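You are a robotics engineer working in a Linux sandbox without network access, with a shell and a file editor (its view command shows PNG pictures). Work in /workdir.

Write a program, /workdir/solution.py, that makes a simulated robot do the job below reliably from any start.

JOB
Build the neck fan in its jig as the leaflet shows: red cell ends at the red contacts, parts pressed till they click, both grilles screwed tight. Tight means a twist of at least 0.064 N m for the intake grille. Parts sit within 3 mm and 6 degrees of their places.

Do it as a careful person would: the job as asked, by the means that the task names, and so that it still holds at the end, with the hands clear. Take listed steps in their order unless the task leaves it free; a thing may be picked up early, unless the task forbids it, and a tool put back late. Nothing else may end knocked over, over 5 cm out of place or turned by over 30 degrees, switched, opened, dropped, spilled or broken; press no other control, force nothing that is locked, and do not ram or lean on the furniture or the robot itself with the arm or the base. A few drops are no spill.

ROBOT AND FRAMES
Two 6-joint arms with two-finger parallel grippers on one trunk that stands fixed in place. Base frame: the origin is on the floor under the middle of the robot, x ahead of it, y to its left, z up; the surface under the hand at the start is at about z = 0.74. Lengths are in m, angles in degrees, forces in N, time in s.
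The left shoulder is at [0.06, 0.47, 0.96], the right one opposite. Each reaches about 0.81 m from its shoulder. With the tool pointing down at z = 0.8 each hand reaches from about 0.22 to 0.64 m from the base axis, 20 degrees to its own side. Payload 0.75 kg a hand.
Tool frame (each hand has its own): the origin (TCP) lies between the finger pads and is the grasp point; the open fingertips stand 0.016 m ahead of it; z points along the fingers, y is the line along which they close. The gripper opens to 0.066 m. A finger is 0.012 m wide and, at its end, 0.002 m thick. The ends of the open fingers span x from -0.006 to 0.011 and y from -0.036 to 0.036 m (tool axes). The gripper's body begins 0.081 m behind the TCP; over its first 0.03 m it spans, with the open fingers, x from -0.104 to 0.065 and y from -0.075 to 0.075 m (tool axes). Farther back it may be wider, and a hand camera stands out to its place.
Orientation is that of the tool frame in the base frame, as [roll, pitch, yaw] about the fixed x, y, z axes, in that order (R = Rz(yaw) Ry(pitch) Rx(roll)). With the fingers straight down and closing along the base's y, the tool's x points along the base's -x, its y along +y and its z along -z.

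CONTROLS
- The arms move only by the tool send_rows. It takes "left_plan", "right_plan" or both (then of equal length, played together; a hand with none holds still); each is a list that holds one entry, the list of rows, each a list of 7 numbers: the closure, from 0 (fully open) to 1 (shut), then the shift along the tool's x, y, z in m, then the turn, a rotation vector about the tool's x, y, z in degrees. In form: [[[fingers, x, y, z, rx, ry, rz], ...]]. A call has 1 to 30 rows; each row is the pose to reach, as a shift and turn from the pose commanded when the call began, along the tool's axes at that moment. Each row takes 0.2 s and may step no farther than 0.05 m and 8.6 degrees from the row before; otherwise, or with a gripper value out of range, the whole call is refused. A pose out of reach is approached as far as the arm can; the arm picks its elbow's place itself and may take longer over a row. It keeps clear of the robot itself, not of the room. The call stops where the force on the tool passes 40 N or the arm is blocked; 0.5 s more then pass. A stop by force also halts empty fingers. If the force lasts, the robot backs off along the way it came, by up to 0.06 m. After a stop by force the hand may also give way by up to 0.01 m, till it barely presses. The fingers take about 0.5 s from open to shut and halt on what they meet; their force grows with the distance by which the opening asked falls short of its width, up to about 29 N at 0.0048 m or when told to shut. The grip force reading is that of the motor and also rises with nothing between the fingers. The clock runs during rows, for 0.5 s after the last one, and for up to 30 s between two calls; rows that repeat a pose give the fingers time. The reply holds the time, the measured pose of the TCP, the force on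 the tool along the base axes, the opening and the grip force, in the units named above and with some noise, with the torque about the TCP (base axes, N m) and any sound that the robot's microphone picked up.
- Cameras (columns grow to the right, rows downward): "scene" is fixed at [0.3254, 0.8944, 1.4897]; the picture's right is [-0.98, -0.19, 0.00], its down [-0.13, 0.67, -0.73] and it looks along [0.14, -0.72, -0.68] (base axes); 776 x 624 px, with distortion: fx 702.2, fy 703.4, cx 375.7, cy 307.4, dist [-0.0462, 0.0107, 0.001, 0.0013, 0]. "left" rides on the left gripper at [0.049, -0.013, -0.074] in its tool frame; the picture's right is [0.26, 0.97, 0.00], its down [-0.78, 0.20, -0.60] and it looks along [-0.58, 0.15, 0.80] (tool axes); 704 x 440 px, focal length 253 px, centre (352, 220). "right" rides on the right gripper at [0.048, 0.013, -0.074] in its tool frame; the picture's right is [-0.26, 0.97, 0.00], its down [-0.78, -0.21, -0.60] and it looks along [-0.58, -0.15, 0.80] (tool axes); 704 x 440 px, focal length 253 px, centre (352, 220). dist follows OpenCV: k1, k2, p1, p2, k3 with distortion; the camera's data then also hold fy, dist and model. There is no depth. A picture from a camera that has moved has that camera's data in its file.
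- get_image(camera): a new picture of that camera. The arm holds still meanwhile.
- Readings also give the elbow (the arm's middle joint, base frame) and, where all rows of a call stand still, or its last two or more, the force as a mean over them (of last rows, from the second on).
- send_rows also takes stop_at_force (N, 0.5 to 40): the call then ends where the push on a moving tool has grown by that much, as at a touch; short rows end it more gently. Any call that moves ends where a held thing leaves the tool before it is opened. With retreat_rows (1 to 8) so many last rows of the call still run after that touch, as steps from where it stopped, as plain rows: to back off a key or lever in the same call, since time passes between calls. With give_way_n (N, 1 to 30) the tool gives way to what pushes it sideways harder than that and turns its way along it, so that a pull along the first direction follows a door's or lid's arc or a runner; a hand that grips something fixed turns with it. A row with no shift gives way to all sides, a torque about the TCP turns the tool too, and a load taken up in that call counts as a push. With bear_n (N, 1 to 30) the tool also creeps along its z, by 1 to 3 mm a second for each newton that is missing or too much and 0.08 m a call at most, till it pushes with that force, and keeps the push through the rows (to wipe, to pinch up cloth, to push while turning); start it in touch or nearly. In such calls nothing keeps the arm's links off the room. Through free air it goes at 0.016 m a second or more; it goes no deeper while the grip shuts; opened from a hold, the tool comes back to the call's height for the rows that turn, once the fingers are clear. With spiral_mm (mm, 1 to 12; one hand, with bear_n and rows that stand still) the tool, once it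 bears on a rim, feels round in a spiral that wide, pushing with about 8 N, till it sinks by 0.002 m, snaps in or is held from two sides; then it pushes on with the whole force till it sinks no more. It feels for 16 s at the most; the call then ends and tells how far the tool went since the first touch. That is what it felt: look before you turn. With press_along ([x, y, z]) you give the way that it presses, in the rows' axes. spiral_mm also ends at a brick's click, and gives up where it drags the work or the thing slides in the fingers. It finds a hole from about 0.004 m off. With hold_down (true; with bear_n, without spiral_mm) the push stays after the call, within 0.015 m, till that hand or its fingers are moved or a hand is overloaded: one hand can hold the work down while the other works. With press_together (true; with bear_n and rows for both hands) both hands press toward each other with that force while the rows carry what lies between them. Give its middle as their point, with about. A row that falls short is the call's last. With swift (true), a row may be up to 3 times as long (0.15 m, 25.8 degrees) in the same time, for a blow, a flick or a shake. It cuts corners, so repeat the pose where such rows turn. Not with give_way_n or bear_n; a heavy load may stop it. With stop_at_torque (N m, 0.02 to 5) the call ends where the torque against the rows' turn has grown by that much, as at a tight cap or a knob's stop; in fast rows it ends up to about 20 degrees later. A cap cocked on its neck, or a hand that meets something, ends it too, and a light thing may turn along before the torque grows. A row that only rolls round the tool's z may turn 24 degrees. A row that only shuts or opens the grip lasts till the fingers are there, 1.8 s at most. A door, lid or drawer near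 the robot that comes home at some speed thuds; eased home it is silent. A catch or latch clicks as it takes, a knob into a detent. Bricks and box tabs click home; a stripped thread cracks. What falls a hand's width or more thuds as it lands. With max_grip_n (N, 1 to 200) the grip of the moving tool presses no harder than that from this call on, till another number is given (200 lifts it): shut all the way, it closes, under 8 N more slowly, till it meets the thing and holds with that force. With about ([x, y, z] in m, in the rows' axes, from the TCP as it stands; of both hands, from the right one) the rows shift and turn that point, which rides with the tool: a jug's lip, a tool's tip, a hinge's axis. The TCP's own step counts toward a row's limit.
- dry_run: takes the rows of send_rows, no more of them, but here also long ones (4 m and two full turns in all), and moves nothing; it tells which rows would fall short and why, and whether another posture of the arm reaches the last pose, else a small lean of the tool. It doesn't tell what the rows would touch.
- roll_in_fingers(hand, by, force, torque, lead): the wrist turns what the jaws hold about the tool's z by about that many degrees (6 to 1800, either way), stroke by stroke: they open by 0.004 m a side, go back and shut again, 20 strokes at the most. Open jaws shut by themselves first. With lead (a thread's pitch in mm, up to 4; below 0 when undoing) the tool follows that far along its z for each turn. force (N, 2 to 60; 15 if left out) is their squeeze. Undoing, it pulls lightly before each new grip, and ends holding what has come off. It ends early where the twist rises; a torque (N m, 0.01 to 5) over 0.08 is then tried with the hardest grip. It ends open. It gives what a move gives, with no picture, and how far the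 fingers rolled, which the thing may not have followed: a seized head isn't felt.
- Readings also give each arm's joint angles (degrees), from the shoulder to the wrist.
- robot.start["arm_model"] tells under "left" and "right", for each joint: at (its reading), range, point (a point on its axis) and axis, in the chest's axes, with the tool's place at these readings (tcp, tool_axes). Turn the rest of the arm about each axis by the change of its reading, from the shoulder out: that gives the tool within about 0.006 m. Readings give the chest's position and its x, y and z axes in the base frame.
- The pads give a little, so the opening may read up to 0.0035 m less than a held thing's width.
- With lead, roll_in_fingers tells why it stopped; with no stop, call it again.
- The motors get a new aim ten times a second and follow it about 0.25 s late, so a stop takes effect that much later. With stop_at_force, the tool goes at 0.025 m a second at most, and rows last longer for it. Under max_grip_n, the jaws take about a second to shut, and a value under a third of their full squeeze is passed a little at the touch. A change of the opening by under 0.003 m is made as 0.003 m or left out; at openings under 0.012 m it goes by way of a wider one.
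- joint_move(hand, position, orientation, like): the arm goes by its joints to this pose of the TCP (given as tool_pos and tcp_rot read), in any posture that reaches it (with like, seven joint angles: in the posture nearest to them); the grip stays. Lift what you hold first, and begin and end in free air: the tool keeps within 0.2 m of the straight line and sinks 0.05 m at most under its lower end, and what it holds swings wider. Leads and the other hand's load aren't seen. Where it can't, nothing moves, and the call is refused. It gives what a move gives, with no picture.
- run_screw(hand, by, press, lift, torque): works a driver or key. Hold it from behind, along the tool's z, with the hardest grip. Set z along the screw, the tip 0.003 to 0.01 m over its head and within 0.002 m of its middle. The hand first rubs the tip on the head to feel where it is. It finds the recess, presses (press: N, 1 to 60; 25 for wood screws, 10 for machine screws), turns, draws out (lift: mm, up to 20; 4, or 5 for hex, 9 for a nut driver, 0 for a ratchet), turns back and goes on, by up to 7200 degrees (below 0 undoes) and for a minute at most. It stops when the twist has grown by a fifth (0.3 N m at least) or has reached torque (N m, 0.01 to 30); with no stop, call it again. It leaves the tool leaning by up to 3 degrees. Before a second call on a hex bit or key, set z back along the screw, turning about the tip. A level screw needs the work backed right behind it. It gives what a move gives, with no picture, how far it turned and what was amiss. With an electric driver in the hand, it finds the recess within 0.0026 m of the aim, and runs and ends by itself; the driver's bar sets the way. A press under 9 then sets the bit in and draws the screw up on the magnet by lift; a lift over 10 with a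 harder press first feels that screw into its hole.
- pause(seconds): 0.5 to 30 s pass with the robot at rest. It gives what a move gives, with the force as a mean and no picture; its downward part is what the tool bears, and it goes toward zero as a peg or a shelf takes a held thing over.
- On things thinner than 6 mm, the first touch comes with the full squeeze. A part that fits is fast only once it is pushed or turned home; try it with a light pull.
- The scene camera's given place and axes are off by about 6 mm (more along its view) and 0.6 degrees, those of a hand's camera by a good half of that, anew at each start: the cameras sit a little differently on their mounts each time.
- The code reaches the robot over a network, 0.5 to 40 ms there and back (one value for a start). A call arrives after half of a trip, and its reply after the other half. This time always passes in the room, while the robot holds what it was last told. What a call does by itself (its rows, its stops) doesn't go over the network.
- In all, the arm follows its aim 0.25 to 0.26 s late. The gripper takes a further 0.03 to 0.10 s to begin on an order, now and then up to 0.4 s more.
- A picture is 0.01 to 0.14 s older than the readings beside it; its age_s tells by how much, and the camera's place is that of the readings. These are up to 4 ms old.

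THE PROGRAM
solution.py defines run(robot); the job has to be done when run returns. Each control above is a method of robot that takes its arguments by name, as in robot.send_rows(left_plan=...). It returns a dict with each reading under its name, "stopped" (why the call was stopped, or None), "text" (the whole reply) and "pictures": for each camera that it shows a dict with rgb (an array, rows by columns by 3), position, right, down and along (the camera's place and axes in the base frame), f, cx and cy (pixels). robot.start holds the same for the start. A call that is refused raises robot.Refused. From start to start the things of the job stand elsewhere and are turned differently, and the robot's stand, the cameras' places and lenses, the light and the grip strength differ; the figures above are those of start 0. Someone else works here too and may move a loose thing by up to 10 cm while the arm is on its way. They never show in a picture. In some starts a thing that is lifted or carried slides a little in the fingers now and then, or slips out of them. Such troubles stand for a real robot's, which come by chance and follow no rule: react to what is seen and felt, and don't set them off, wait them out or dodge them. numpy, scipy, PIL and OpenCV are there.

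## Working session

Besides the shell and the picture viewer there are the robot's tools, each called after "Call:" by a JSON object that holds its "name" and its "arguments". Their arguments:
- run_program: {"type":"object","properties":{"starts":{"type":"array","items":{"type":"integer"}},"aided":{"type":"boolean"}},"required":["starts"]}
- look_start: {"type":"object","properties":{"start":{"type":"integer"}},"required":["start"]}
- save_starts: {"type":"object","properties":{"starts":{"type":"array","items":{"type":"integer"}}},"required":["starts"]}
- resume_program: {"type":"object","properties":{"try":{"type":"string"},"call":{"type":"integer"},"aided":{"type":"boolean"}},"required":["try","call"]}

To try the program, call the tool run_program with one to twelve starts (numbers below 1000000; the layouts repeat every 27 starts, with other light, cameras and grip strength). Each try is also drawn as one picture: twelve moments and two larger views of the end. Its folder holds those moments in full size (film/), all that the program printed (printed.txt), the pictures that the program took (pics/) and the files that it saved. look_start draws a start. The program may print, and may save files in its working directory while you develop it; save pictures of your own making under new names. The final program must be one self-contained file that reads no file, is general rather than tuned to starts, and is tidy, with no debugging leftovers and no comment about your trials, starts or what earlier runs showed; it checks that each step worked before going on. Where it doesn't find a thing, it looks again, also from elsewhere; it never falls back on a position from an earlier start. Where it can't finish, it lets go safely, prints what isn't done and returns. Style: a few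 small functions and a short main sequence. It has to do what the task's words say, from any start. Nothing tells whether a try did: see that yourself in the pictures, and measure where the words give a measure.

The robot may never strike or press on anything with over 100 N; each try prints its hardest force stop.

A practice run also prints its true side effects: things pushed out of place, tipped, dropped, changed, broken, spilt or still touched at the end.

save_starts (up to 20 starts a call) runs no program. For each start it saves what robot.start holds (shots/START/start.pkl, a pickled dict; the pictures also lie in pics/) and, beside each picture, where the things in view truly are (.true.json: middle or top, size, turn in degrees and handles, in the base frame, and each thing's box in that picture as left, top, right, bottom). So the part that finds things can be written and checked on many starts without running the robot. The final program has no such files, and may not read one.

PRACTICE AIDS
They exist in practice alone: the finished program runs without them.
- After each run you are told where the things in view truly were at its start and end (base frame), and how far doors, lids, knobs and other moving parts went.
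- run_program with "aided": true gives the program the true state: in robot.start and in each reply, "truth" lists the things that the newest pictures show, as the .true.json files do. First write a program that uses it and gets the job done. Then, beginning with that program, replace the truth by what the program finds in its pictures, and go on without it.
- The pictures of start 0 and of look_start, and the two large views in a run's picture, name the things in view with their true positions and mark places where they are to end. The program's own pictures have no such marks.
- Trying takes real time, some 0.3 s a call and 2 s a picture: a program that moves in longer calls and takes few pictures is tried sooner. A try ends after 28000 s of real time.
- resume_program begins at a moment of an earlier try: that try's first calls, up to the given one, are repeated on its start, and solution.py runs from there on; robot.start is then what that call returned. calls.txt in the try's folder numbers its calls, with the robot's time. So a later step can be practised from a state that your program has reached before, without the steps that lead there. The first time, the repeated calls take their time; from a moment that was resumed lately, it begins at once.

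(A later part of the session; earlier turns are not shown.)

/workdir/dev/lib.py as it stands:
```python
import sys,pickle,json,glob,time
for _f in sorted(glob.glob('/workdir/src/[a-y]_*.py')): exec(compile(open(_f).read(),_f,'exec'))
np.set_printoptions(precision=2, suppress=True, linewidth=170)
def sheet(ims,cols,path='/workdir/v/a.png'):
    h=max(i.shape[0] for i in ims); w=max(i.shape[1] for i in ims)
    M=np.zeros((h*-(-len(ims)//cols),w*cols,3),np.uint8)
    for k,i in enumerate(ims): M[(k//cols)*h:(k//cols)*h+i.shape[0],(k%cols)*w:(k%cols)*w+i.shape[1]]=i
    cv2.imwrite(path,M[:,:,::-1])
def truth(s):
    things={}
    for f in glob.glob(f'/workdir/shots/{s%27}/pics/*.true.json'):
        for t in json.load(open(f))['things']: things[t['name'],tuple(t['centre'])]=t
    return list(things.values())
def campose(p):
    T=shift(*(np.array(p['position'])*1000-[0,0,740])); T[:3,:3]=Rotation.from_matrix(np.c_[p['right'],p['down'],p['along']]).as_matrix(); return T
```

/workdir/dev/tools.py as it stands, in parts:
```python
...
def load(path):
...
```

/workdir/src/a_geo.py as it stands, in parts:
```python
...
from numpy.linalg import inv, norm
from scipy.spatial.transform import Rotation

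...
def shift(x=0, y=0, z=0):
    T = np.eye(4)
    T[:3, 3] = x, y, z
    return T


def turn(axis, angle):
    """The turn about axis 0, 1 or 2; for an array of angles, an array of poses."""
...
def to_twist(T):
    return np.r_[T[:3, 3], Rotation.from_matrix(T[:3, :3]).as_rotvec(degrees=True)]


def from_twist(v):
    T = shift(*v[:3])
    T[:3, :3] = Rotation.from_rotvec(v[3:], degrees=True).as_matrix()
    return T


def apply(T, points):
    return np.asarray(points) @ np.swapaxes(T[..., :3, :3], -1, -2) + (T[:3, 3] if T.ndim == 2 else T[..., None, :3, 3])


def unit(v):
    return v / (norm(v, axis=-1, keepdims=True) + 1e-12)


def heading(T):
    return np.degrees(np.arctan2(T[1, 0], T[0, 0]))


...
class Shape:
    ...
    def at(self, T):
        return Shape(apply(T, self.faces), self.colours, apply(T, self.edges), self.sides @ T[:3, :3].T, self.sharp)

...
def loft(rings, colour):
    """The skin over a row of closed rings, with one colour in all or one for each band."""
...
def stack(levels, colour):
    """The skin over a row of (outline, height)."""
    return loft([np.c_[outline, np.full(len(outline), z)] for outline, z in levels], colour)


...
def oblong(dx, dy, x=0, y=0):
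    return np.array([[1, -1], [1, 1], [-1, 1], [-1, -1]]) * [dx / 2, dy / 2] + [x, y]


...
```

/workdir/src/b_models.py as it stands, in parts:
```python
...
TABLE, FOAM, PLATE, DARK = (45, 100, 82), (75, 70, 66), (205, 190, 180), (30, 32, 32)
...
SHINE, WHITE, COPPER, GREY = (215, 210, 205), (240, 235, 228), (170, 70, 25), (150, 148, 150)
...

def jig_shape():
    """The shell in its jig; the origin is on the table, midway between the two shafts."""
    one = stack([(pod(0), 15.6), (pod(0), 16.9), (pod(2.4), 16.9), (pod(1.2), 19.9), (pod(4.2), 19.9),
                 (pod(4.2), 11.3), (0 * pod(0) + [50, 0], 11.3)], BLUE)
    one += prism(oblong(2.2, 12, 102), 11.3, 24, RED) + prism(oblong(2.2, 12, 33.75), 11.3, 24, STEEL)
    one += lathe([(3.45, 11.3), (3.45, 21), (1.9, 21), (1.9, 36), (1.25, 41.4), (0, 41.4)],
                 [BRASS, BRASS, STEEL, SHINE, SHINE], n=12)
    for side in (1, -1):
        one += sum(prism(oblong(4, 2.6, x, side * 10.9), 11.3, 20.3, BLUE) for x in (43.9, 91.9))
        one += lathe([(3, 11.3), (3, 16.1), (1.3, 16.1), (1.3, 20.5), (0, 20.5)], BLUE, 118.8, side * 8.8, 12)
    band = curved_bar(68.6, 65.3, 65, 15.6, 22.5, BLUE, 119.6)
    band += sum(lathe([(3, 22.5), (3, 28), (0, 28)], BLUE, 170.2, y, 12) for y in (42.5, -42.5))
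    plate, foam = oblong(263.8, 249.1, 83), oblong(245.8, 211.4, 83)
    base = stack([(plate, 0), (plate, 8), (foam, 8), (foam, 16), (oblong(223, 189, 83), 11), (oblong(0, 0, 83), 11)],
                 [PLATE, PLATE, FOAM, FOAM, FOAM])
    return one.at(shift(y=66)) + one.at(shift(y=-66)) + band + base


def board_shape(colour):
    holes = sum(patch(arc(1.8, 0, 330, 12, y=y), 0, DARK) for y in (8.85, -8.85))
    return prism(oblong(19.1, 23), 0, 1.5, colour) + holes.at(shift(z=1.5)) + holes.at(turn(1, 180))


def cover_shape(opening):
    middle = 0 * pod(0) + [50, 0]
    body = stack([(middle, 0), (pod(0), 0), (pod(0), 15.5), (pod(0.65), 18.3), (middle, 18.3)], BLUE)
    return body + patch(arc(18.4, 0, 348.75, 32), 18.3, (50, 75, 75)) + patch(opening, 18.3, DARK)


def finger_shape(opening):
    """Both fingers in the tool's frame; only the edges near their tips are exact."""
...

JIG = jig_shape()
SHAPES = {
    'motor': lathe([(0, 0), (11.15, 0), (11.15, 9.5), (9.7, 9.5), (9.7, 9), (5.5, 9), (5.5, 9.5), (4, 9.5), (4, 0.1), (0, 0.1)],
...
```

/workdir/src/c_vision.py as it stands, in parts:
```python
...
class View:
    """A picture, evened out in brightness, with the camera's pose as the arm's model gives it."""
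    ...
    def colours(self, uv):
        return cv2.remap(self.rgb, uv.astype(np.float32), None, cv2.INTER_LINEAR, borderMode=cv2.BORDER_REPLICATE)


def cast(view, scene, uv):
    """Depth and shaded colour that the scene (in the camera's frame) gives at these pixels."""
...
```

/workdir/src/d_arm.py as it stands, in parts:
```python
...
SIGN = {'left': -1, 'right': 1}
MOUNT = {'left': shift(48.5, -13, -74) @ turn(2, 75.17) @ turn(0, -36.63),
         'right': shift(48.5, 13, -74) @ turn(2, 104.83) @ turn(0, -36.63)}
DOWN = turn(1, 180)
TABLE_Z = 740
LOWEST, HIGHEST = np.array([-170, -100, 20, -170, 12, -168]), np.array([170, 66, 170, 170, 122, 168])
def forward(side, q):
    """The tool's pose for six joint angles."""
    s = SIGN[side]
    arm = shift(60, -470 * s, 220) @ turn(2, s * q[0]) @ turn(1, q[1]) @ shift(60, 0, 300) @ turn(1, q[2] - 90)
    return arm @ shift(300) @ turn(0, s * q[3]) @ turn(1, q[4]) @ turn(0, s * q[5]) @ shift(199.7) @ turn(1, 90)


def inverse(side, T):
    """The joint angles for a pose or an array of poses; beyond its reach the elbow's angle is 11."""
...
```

View /workdir/v/a.png

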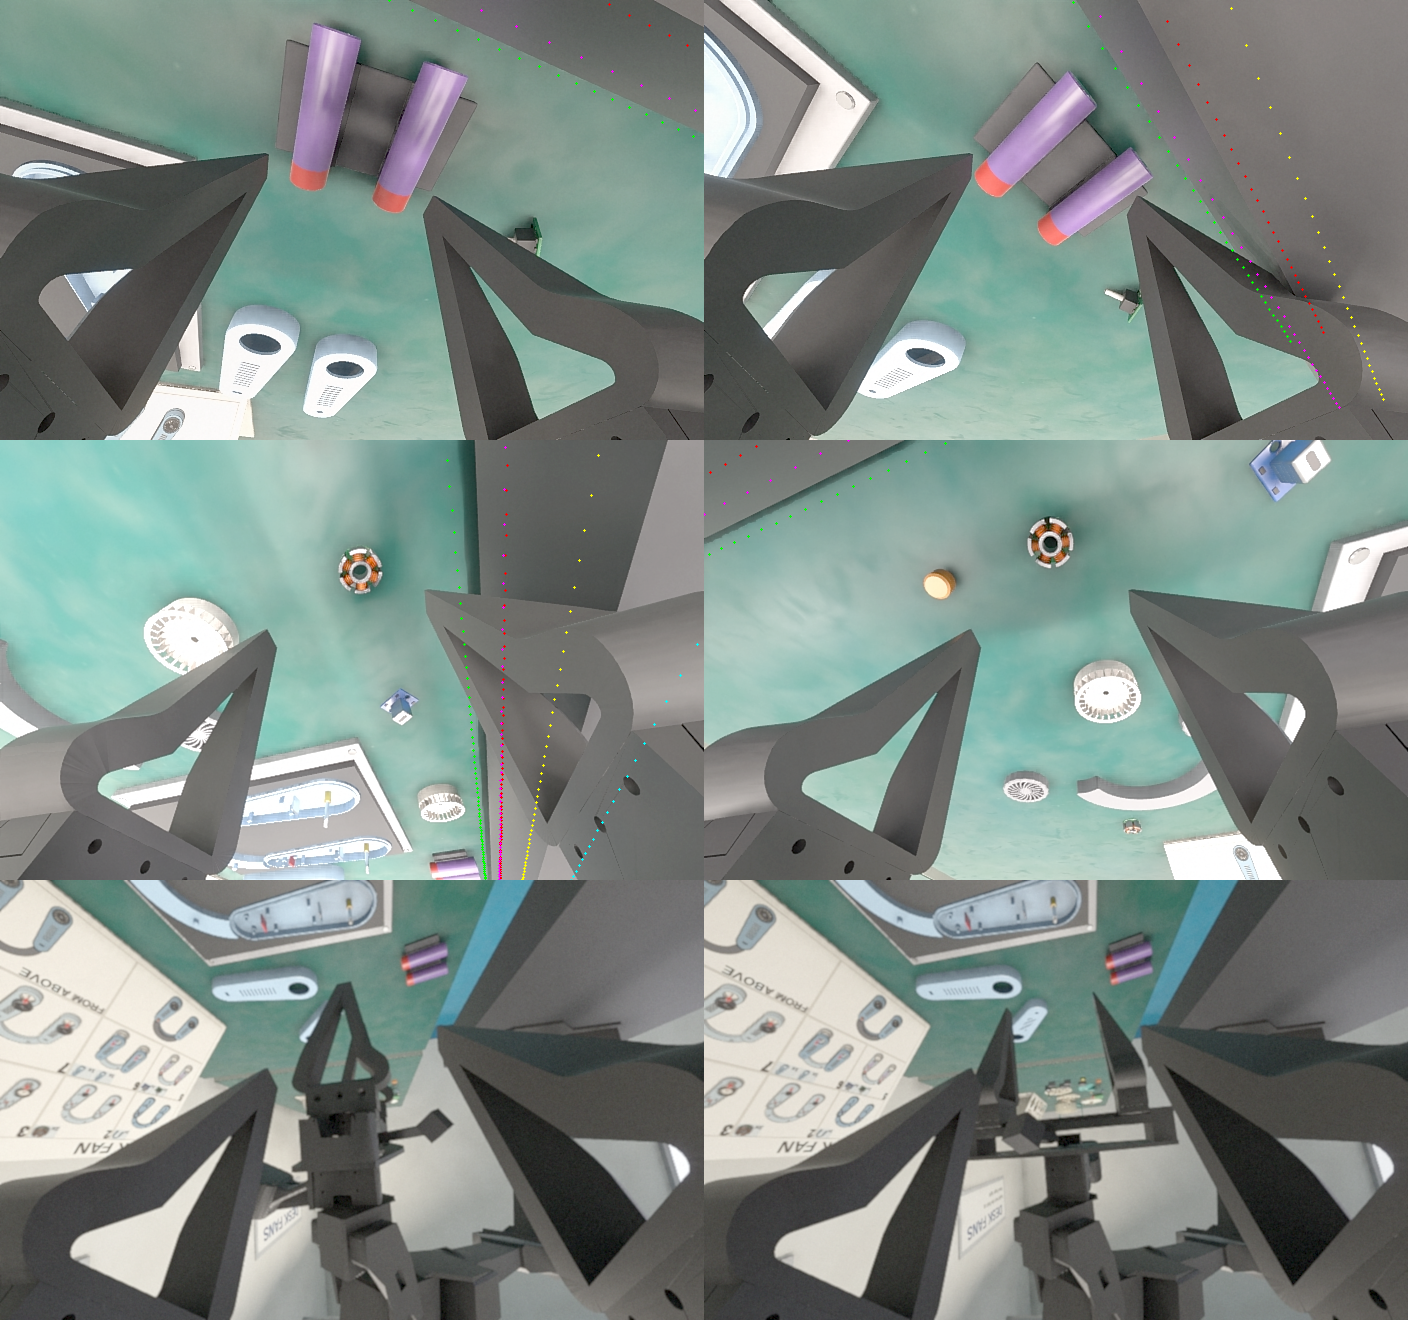

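```bash
cd /workdir/src; python - <<'E'
s=open('a_geo.py').read()
s=s.replace('''    return np.r_[T[:3, 3], Rotation.from_matrix(T[:3, :3]).as_rotvec(degrees=True)]''','''    return np.concatenate([T[..., :3, 3], Rotation.from_matrix(T[..., :3, :3]).as_rotvec(degrees=True)], -1)''')
s=s.replace('''def heading(T):
    return np.degrees(np.arctan2(T[1, 0], T[0, 0]))
''','''def level(T):
    """The pose on the table below T, with T's heading."""
    return shift(*T[:2, 3]) @ turn(2, np.degrees(np.arctan2(T[1, 0], T[0, 0])))


def lean(T):
    """The angle between a pose's z axis and the vertical."""
    return np.degrees(np.arccos(np.minimum(np.abs(T[..., 2, 2]), 1)))


def apart(A, B):
    return norm(A[:2, 3] - B[:2, 3])
''')
s+='''

def from_above(shape, low, high, cell):
    """Heights and colours of a shape seen from above, between two corners; rows run along y."""
    image = np.zeros((*np.ceil((high - low) / cell).astype(int)[::-1], 4), np.float32) + np.float32([0, *TABLE])
    A, B, C = shape.faces.transpose(1, 0, 2)
    tops, upward = shape.faces[:, :, 2].max(1), unit(np.cross(B - A, C - A))[:, 2]
    corners = np.int32(((shape.faces[:, :, :2] - low) / cell - 0.5) * 16)
    for k in sorted(np.flatnonzero(upward > 0.05), key=tops.__getitem__):
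        cv2.fillConvexPoly(image, corners[k], (tops[k], *shape.colours[k] * (0.55 + 0.45 * upward[k])), shift=4)
    return image[..., 0], image[..., 1:]
'''
open('a_geo.py','w').write(s)
s=open('b_models.py').read()
s=s.replace('''def jig_shape():
    """The shell in its jig; the origin is on the table, midway between the two shafts."""''','''def shell_shape():
    """The shell as it lies in the jig. Its frame, on the table midway between the shafts, is the world's."""''')
s=s.replace('''    plate, foam = oblong(263.8, 249.1, 83), oblong(245.8, 211.4, 83)
    base = stack([(plate, 0), (plate, 8), (foam, 8), (foam, 16), (oblong(223, 189, 83), 11), (oblong(0, 0, 83), 11)],
                 [PLATE, PLATE, FOAM, FOAM, FOAM])
    return one.at(shift(y=66)) + one.at(shift(y=-66)) + band + base
''','''    return one.at(shift(y=66)) + one.at(shift(y=-66)) + band


def jig_shape():
    plate, foam = oblong(263.8, 249.1, 83), oblong(245.8, 211.4, 83)
    return stack([(plate, 0), (plate, 8), (foam, 8), (foam, 16), (oblong(223, 189, 83), 11), (oblong(0, 0, 83), 11)],
                 [PLATE, PLATE, FOAM, FOAM, FOAM])


def leaflet_shape():
    """A sheet that leans back from the middle of its foot."""
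    rings = [[(z / 2, 210, z), (z / 2 + 1, 210, z), (z / 2 + 1, -210, z), (z / 2, -210, z)][::-1] for z in range(0, 266, 24)]
    return loft(rings, WHITE)
''')
s=s.replace("JIG = jig_shape()\n","SHELL, JIG, LEAFLET = shell_shape(), jig_shape(), leaflet_shape()\n")
open('b_models.py','w').write(s)
E
cat >> c_vision.py <<'E'


def covered(view, shape):
    """The pixels that the fingers and the given shape (world) cover, with a margin."""
    u, v = np.meshgrid(*(np.arange(1.5, n, 4) for n in view.size))
    scene = view.hand + shape.at(inv(view.pose)) if shape else view.hand
    mask = cast(view, scene, np.c_[u.ravel(), v.ravel()])[0].reshape(u.shape) < 2000
    return cv2.resize(cv2.dilate(np.uint8(mask), np.ones((3, 3))), view.size, interpolation=cv2.INTER_NEAREST) > 0


def search(view, shape, height, span, hidden, centre, radius):
    """(score, pose) wherever the picture, flattened at that height, is like the shape from above.

    span is the angle after which the shape looks the same again, 0 for a round one.
    """
    points = shape.faces.reshape(-1, 3)[:, :2]
    low, high = points.min(0) - 5, points.max(0) + 5
    cell = np.clip(max(high - low) / 60, 1.25, 4)
    count = np.ceil((high - low) / cell).astype(int)
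    template = cv2.resize(from_above(shape, low, low + count * cell, cell / 3)[1].copy(), count, interpolation=cv2.INTER_AREA)
    image = np.where(hidden[..., None], np.float32(TABLE), view.rgb)
    half = int((radius + max(high - low) / 2) / cell)
    grain = np.float32(np.indices((2 * half, 2 * half, 3)).sum(0) % 2 * 16 - 8)
    K = np.array([[view.f, 0, view.centre[0]], [0, view.f, view.centre[1]], [0, 0, 1]])
    found = []
    for yaw in np.arange(0, max(span, 1), np.clip(1100 / max(high - low), 6, 20)):
        plane = shift(*centre) @ turn(2, yaw) @ shift(-half * cell, -half * cell)
        H = K @ (inv(view.pose) @ plane @ shift(z=height))[:3, [0, 1, 3]] * [cell, cell, 1]
        flat = cv2.warpPerspective(image, H, (2 * half, 2 * half), flags=cv2.INTER_LINEAR | cv2.WARP_INVERSE_MAP, borderValue=TABLE)
        score = cv2.matchTemplate(flat + grain, template, cv2.TM_CCOEFF_NORMED)
        for j, i in np.argwhere((score > 0.4) & (score >= cv2.dilate(score, np.ones((15, 15))))):
            found.append((score[j, i], plane @ shift(*((np.array([i, j]) - 0.5) * cell - low))))
    best = []
    for score, pose in sorted(found, key=lambda item: -item[0]):
        if len(best) < 4 and all(apart(pose, other) > 20 for _, other in best):
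            best.append((score, pose))
    return best
E
cat >> d_arm.py <<'E'


class Arm:
    """One arm. Its poses are true ones in the world: the readings, corrected by what its camera saw."""

    DOUBT = np.array([1, 1.5, 1.5, 2.5, 2.5, 2.5, 30, 30, 2, 0.2, 0.2, 5, 0.5, 0.5, 0.5, 0.2, 0.2, 0.2])

    def __init__(self, robot, side):
        self.robot, self.side, self.closure, self.load = robot, side, 0.0, None
        self.mount, self.stand, self.errors, self.sightings = MOUNT[side], np.eye(4), np.zeros(18), []
        self.read(robot.start)

    def read(self, reply):
        T = shift(*np.multiply(reply[self.side + '_tool_pos'], 1000) - [0, 0, TABLE_Z])
        T[:3, :3] = Rotation.from_euler('xyz', reply[self.side + '_tcp_rot'], degrees=True).as_matrix()
        self.q, self.opening = inverse(self.side, T), 1000 * reply[self.side + '_gripper_width']
        self.force, self.reply = np.array(reply[self.side + '_force']), reply

    def model(self, q, errors):
        """The errors are six joint offsets, a twist of the arm's stand and a twist of its hand."""
        return from_twist(errors[6:12]) @ self.stand @ forward(self.side, (q + errors[:6]).T) @ from_twist(errors[12:])

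    @property
    def tool(self):
        return self.model(self.q, self.errors)

    def joints(self, T):
        before, after = from_twist(self.errors[6:12]) @ self.stand, from_twist(self.errors[12:])
        return inverse(self.side, inv(before) @ T @ inv(after)) - self.errors[:6]

    def reaches(self, T):
        q = self.joints(T)
        return ((q > LOWEST) & (q < HIGHEST)).all(-1)

    def learn(self, q, camera, covariance):
        """Adds a measured camera pose and fits the arm's errors to all of them."""
        floor = np.diag(np.square([0.5, 0.5, 0.5, 0.15, 0.15, 0.15]))
        self.sightings.append((q, camera, np.linalg.cholesky(inv(4 * covariance + floor)).T))
        qs, cameras, weights = map(np.array, zip(*self.sightings))

        def misses(errors):
            miss = to_twist(cameras @ inv(self.model(qs, errors) @ self.mount))
            return np.r_[(weights @ miss[..., None]).ravel(), errors / self.DOUBT]
        self.errors = least_squares(misses, self.errors, loss='soft_l1', f_scale=2, xtol=1e-4, ftol=1e-4).x

    def view(self, picture, q, opening):
        return View(picture, self.model(q, self.errors) @ self.mount, finger_shape(opening).at(inv(self.mount)))

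    def photograph(self):
        return self.robot.get_image(camera=self.side)['pictures'][self.side], self.q, self.opening

    def aim(self, target, distance, yaw, tilt):
        """The tool pose from which the target shows in the clear upper part of the picture."""
        T = turn(2, yaw) @ turn(1, -tilt) @ DOWN
        return shift(*(target - apply(T @ self.mount, distance * unit(np.array([0, -0.4, 1]))))) @ T

    def rows(self, moves, **options):
        plan = [[self.closure, *(np.divide(move, [1000, 1000, 1000, 1, 1, 1])).tolist()] for move in moves]
        self.read(self.robot.send_rows(**{self.side + '_plan': [plan]}, **options))

    def swing(self, T):
        """Goes to a pose by the joints, through free air."""
        q = self.joints(T)
        goal = forward(self.side, q)
        self.read(self.robot.joint_move(hand=self.side, position=((goal[:3, 3] + [0, 0, TABLE_Z]) / 1000).tolist(),
                                        orientation=Rotation.from_matrix(goal[:3, :3]).as_euler('xyz', degrees=True).tolist(),
                                        like=np.insert(q, 2, 0).tolist()))

    def step(self, T, pace=12, **options):
        """Adds the straight way from where the tool is to T to the commanded pose."""
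        move = to_twist(inv(forward(self.side, self.q)) @ forward(self.side, self.joints(T)))
        count = min(int(max(norm(move[:3]) / pace, norm(move[3:]) / 4)) + 1, 30)
        self.rows(np.linspace(0, move, count + 1)[1:], **options)
E
sed -i 's/^from scipy.spatial.transform import Rotation/from scipy.optimize import least_squares\nfrom scipy.spatial.transform import Rotation/' a_geo.py
cat > ../dev/exp_survey.py <<'E'
import pickle
def run(robot):
    out=[]; arms=[Arm(robot,s) for s in SIGN]
    for arm in arms: arm.swing(shift(280,-400*SIGN[arm.side],240)@DOWN)
    for arm in arms:
        s=-SIGN[arm.side]; arm.start=arm.photograph(); out.append((arm.side,*arm.start))
        for x,y,yaw,tilt in ((270,400,0,-10),(450,450,0,0),(640,430,0,15),(620,150,0,25),(450,130,0,10),(270,100,0,-5)):
            T=arm.aim(np.array([x,s*y+60*(y>0),0]),310,yaw,tilt)
            print(arm.side,x,y,arm.joints(T).round(),T[:3,3].round())
            if arm.reaches(T): arm.swing(T); out.append((arm.side,*arm.photograph()))
        arm.swing(shift(280,400*s,240)@DOWN)
    pickle.dump(out,open('log.pkl','wb'))
E
cat a_geo.py b_models.py c_vision.py d_arm.py ../dev/exp_survey.py > ../solution.py; cd ../dev; python - <<'E'
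from lib import *
class R: start=pickle.load(open('/workdir/shots/0/start.pkl','rb'))
for side in SIGN:
    arm=Arm(R,side); s=-SIGN[side]
    for x,y,yaw,tilt in ((270,400,0,-10),(450,450,0,0),(640,430,0,15),(620,150,0,25),(450,130,0,10),(270,100,0,-5)):
        T=arm.aim(np.array([x,s*y+60,0]),310,yaw,tilt); print(side,x,y,arm.joints(T).round(),T[:3,3].round(),arm.reaches(T))
E
```

```text
left 270 400 [  4. -16. 126.   1.  80.   4.] [281. 453. 227.] True
left 450 450 [ -5.   3. 104.   0.  72.  -5.] [422. 503. 226.] True
left 640 430 [-2. 19. 87.  0. 59. -2.] [554. 483. 211.] True
left 620 150 [ 37.  21.  90. -19.  51.  47.] [499. 203. 193.] True
left 450 130 [45. 12. 95. -8. 66. 48.] [383. 183. 217.] True
left 270 100 [55.  7. 99.  4. 77. 54.] [262. 153. 227.] True
right 270 400 [ 28. -10. 120.   5.  79.  27.] [ 281. -333.  227.] True
right 450 450 [ 14.   5. 102.  -0.  73.  14.] [ 422. -383.  226.] True
right 640 430 [14. 21. 83. -4. 61. 15.] [ 554. -363.  211.] True
right 620 150 [ 48.  37.  62. -20.  65.  54.] [499. -83. 193.] True
right 450 130 [55. 30. 67. -8. 77. 56.] [383. -63. 217.] True
right 270 100 [63. 27. 69.  4. 86. 63.] [262. -33. 227.] True
```

```bash
cd /workdir; ls; ls src dev runs; wc -l src/*.py; cat src/a_geo.py src/b_models.py
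```

```text
dev
pics
runs
shots
solution.py
src
start0
tab.py
v
dev:
base.py
cams.pkl
crop.py
exp_servo.py
exp_survey.py
f1.py
f2.py
f3.py
f4.py
f5.py
finger1.pkl
finger2.pkl
geo.py
kin.py
l1.py
l2.py
lib.py
m1.py
m2.py
m3.py
m4.py
m5.py
m6.py
m7.py
mont.py
p1.py
parts1.py
q1.py
q2.py
s1.py
shell1.pkl
shell2.pkl
shell3.pkl
shell4.pkl
tools.py

runs:
003_start0
004_start8
005_start8
006_start17
007_start17
008_start1

src:
a_geo.py
b_models.py
c_vision.py
d_arm.py
  139 src/a_geo.py
   88 src/b_models.py
  154 src/c_vision.py
  104 src/d_arm.py
  485 total
"""Builds the neck fan in its jig. Lengths are in mm and angles in degrees; z = 0 is the table top.

Parts are found by fitting small 3D models to the edges in the hand cameras' pictures. The jig
serves as the calibration target for both arms, and the fingertips for the cameras' mounts.
"""
import itertools

import cv2
import numpy as np
from numpy.linalg import inv, norm
from scipy.optimize import least_squares
from scipy.spatial.transform import Rotation


# ---------------------------------------------------------------- poses

def shift(x=0, y=0, z=0):
    T = np.eye(4)
    T[:3, 3] = x, y, z
    return T


def turn(axis, angle):
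    """The turn about axis 0, 1 or 2; for an array of angles, an array of poses."""
    angle, i, j = np.radians(angle), (axis + 1) % 3, (axis + 2) % 3
    T = np.tile(np.eye(4), np.shape(angle) + (1, 1))
    T[..., i, i] = T[..., j, j] = np.cos(angle)
    T[..., j, i], T[..., i, j] = np.sin(angle), -np.sin(angle)
    return T


def to_twist(T):
    return np.concatenate([T[..., :3, 3], Rotation.from_matrix(T[..., :3, :3]).as_rotvec(degrees=True)], -1)


def from_twist(v):
    T = shift(*v[:3])
    T[:3, :3] = Rotation.from_rotvec(v[3:], degrees=True).as_matrix()
    return T


def apply(T, points):
    return np.asarray(points) @ np.swapaxes(T[..., :3, :3], -1, -2) + (T[:3, 3] if T.ndim == 2 else T[..., None, :3, 3])


def unit(v):
    return v / (norm(v, axis=-1, keepdims=True) + 1e-12)


def level(T):
    """The pose on the table below T, with T's heading."""
    return shift(*T[:2, 3]) @ turn(2, np.degrees(np.arctan2(T[1, 0], T[0, 0])))


def lean(T):
    """The angle between a pose's z axis and the vertical."""
    return np.degrees(np.arccos(np.minimum(np.abs(T[..., 2, 2]), 1)))


def apart(A, B):
    return norm(A[:2, 3] - B[:2, 3])


# ---------------------------------------------------------------- shapes

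class Shape:
    """Coloured triangles and their edges, each edge with the normals on its two sides."""

    def __init__(self, faces, colours, edges, sides, sharp):
        self.faces, self.colours, self.edges, self.sides, self.sharp = faces, colours, edges, sides, sharp

    def __add__(self, other):
        return Shape(*(np.concatenate(pair) for pair in zip(vars(self).values(), vars(other).values())))

    def __radd__(self, zero):
        return self

    def at(self, T):
        return Shape(apply(T, self.faces), self.colours, apply(T, self.edges), self.sides @ T[:3, :3].T, self.sharp)

    def only_edges(self, keep):
        return Shape(self.faces, self.colours, self.edges[keep], self.sides[keep], self.sharp[keep])


def loft(rings, colour):
    """The skin over a row of closed rings, with one colour in all or one for each band."""
    A = np.asarray(rings, float)
    B, (m, n) = np.roll(A, -1, 1), A.shape[:2]
    colour = np.broadcast_to(np.reshape(colour, (-1, 1, 3)).astype(float), (m - 1, n, 3))
    normal = unit(np.cross(B[1:] - A[:-1], A[1:] - B[:-1]))
    padded = np.concatenate([-normal[:1], normal, -normal[-1:]])
    faces = np.concatenate([np.stack([A[:-1], B[:-1], B[1:]], 2), np.stack([A[:-1], B[1:], A[1:]], 2)]).reshape(-1, 3, 3)
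    edges = np.concatenate([np.stack([A, B], 2), np.stack([A[:-1], A[1:]], 2)]).reshape(-1, 2, 3)
    sides = np.concatenate([np.stack([padded[:-1], padded[1:]], 2),
                            np.stack([np.roll(normal, 1, 1), normal], 2)]).reshape(-1, 2, 3)
    sharp = (sides[:, 0] * sides[:, 1]).sum(1) < 0.75
    sharp[n:(m - 1) * n] |= (colour[1:] != colour[:-1]).any(2).ravel()
    solid = norm(np.cross(faces[:, 1] - faces[:, 0], faces[:, 2] - faces[:, 0]), axis=1) > 1e-6
    shape = Shape(faces[solid], np.concatenate([colour, colour]).reshape(-1, 3)[solid], edges, sides, sharp)
    return shape.only_edges(norm(edges[:, 1] - edges[:, 0], axis=1) > 1e-6)


def stack(levels, colour):
    """The skin over a row of (outline, height)."""
    return loft([np.c_[outline, np.full(len(outline), z)] for outline, z in levels], colour)


def arc(r, start=0, end=345, n=24, x=0, y=0):
    a = np.radians(np.linspace(start, end, n))
    return np.c_[x + r * np.cos(a), y + r * np.sin(a)]


def oblong(dx, dy, x=0, y=0):
    return np.array([[1, -1], [1, 1], [-1, 1], [-1, -1]]) * [dx / 2, dy / 2] + [x, y]


def lathe(profile, colour, x=0, y=0, n=24):
    return stack([(arc(r, 0, 360 - 360 / n, n, x, y), z) for r, z in profile], colour)


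def prism(outline, low, high, colour):
    middle = 0 * outline + outline.mean(0)
    return stack([(middle, low), (outline, low), (outline, high), (middle, high)], colour)


def patch(outline, z, colour):
    """A flat mark that faces up."""
    return stack([(outline, z + 0.05), (0 * outline + outline.mean(0), z + 0.05)], colour)


def from_above(shape, low, high, cell):
    """Heights and colours of a shape seen from above, between two corners; rows run along y."""
    image = np.zeros((*np.ceil((high - low) / cell).astype(int)[::-1], 4), np.float32) + np.float32([0, *TABLE])
    A, B, C = shape.faces.transpose(1, 0, 2)
    tops, upward = shape.faces[:, :, 2].max(1), unit(np.cross(B - A, C - A))[:, 2]
    corners = np.int32(((shape.faces[:, :, :2] - low) / cell - 0.5) * 16)
    for k in sorted(np.flatnonzero(upward > 0.05), key=tops.__getitem__):
        cv2.fillConvexPoly(image, corners[k], (tops[k], *shape.colours[k] * (0.55 + 0.45 * upward[k])), shift=4)
    return image[..., 0], image[..., 1:]


# ---------------------------------------------------------------- the things, each in its own frame

TABLE, FOAM, PLATE, DARK = (45, 100, 82), (75, 70, 66), (205, 190, 180), (30, 32, 32)
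BLUE, RED, BRASS, STEEL = (175, 200, 225), (220, 50, 45), (170, 140, 40), (150, 165, 180)
SHINE, WHITE, COPPER, GREY = (215, 210, 205), (240, 235, 228), (170, 70, 25), (150, 148, 150)
ORANGE, PURPLE, NAVY, GREEN = (250, 160, 60), (150, 90, 200), (45, 80, 165), (15, 80, 25)


def pod(inset):
    return np.r_[arc(31 - inset, 85.2, 274.8, 19), arc(21 - inset, -85.2, 85.2, 13, x=120)]


def curved_bar(outer, inner, end, low, high, colour, x):
    """A bar of radius 54 to 78; the three angles are where its edges and its middle line end."""
    outline = np.r_[arc(78.3, -outer, outer, 17, x), arc(66, end, end, 1, x),
                    arc(54.1, inner, -inner, 17, x), arc(66, -end, -end, 1, x)]
    half = arc(66, 3 - end, end - 3, 17, x)
    spine = np.r_[half, half[-1:], half[::-1], half[:1]]
    return stack([(spine, low), (outline, low), (outline, high), (spine, high)], colour)


def shell_shape():
    """The shell as it lies in the jig. Its frame, on the table midway between the shafts, is the world's."""
    one = stack([(pod(0), 15.6), (pod(0), 16.9), (pod(2.4), 16.9), (pod(1.2), 19.9), (pod(4.2), 19.9),
                 (pod(4.2), 11.3), (0 * pod(0) + [50, 0], 11.3)], BLUE)
    one += prism(oblong(2.2, 12, 102), 11.3, 24, RED) + prism(oblong(2.2, 12, 33.75), 11.3, 24, STEEL)
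    one += lathe([(3.45, 11.3), (3.45, 21), (1.9, 21), (1.9, 36), (1.25, 41.4), (0, 41.4)],
                 [BRASS, BRASS, STEEL, SHINE, SHINE], n=12)
    for side in (1, -1):
        one += sum(prism(oblong(4, 2.6, x, side * 10.9), 11.3, 20.3, BLUE) for x in (43.9, 91.9))
        one += lathe([(3, 11.3), (3, 16.1), (1.3, 16.1), (1.3, 20.5), (0, 20.5)], BLUE, 118.8, side * 8.8, 12)
    band = curved_bar(68.6, 65.3, 65, 15.6, 22.5, BLUE, 119.6)
    band += sum(lathe([(3, 22.5), (3, 28), (0, 28)], BLUE, 170.2, y, 12) for y in (42.5, -42.5))
    return one.at(shift(y=66)) + one.at(shift(y=-66)) + band


def jig_shape():
    plate, foam = oblong(263.8, 249.1, 83), oblong(245.8, 211.4, 83)
    return stack([(plate, 0), (plate, 8), (foam, 8), (foam, 16), (oblong(223, 189, 83), 11), (oblong(0, 0, 83), 11)],
                 [PLATE, PLATE, FOAM, FOAM, FOAM])


def leaflet_shape():
    """A sheet that leans back from the middle of its foot."""
    rings = [[(z / 2, 210, z), (z / 2 + 1, 210, z), (z / 2 + 1, -210, z), (z / 2, -210, z)][::-1] for z in range(0, 266, 24)]
    return loft(rings, WHITE)


def board_shape(colour):
    holes = sum(patch(arc(1.8, 0, 330, 12, y=y), 0, DARK) for y in (8.85, -8.85))
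    return prism(oblong(19.1, 23), 0, 1.5, colour) + holes.at(shift(z=1.5)) + holes.at(turn(1, 180))


def cover_shape(opening):
    middle = 0 * pod(0) + [50, 0]
    body = stack([(middle, 0), (pod(0), 0), (pod(0), 15.5), (pod(0.65), 18.3), (middle, 18.3)], BLUE)
    return body + patch(arc(18.4, 0, 348.75, 32), 18.3, (50, 75, 75)) + patch(opening, 18.3, DARK)


def finger_shape(opening):
    """Both fingers in the tool's frame; only the edges near their tips are exact."""
    tip = [(8.45, 0, 16.4), (8.45, 0.6, 16.4), (-2, 0.6, 16.4), (-2, 0, 16.4)]
    rings = np.array([[(36, 7, -62), (38, 42, -62), (-15, 42, -62), (-29, 7, -62)],
                      [(23, 4.9, -36), (18.5, 24.7, -36), (-12, 24.7, -36), (-20.2, 4.9, -36)],
                      tip, [np.mean(tip, 0)] * 4]) + [0, opening / 2 + 0.15, 0]
    pair = loft(rings, DARK) + loft(rings[:, ::-1] * [1, -1, 1], DARK)
    return pair.only_edges(pair.edges[:, :, 2].max(1) > 0)


SHELL, JIG, LEAFLET = shell_shape(), jig_shape(), leaflet_shape()
SHAPES = {
    'motor': lathe([(0, 0), (11.15, 0), (11.15, 9.5), (9.7, 9.5), (9.7, 9), (5.5, 9), (5.5, 9.5), (4, 9.5), (4, 0.1), (0, 0.1)],
                   [DARK, (60, 70, 65), SHINE, COPPER, COPPER, COPPER, SHINE, DARK, DARK]),
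    'impeller': lathe([(0, 0), (22, 0), (22.1, 18.6), (19.6, 18.6), (19.6, 13), (2, 13), (0, 13)], [WHITE] * 5 + [DARK], n=32),
    'cell': lathe([(0, -32.3), (9.1, -32.3), (9.1, 21.5), (9.1, 32.3), (4, 32.3), (0, 32.3)],
                  [STEEL, PURPLE, RED, RED, STEEL]).at(shift(z=9.1) @ turn(1, 90)),
    'switch board': board_shape(GREEN) + prism(oblong(12, 12), 1.5, 11.5, (45, 42, 42))
    + lathe([(2.05, 11.5), (2.05, 25.6), (0, 25.6)], WHITE, n=12),
    'charge board': board_shape(NAVY) + prism(oblong(9.2, 11.3), 1.5, 15.9, [SHINE, (60, 80, 115), SHINE])
    + patch(oblong(2.6, 8), 15.9, (80, 80, 80)),
    'socket cover': cover_shape(oblong(5, 10.6, 119.4)),
    'button cover': cover_shape(arc(3.9, x=119.4)),
    'grille': lathe([(0, 0), (23.6, 0), (23.6, 9.6), (19.1, 9.6), (5.5, 9.6), (0, 9.6)], [GREY] * 3 + [(70, 75, 75), GREY], n=32),
    'pad': curved_bar(68.6, 65.3, 65, 0, 13.8, GREY, -66),
    'button': lathe([(0, 0), (7.1, 0), (7.1, 8.8), (6.3, 9.6), (0, 9.6)], ORANGE),
}
```

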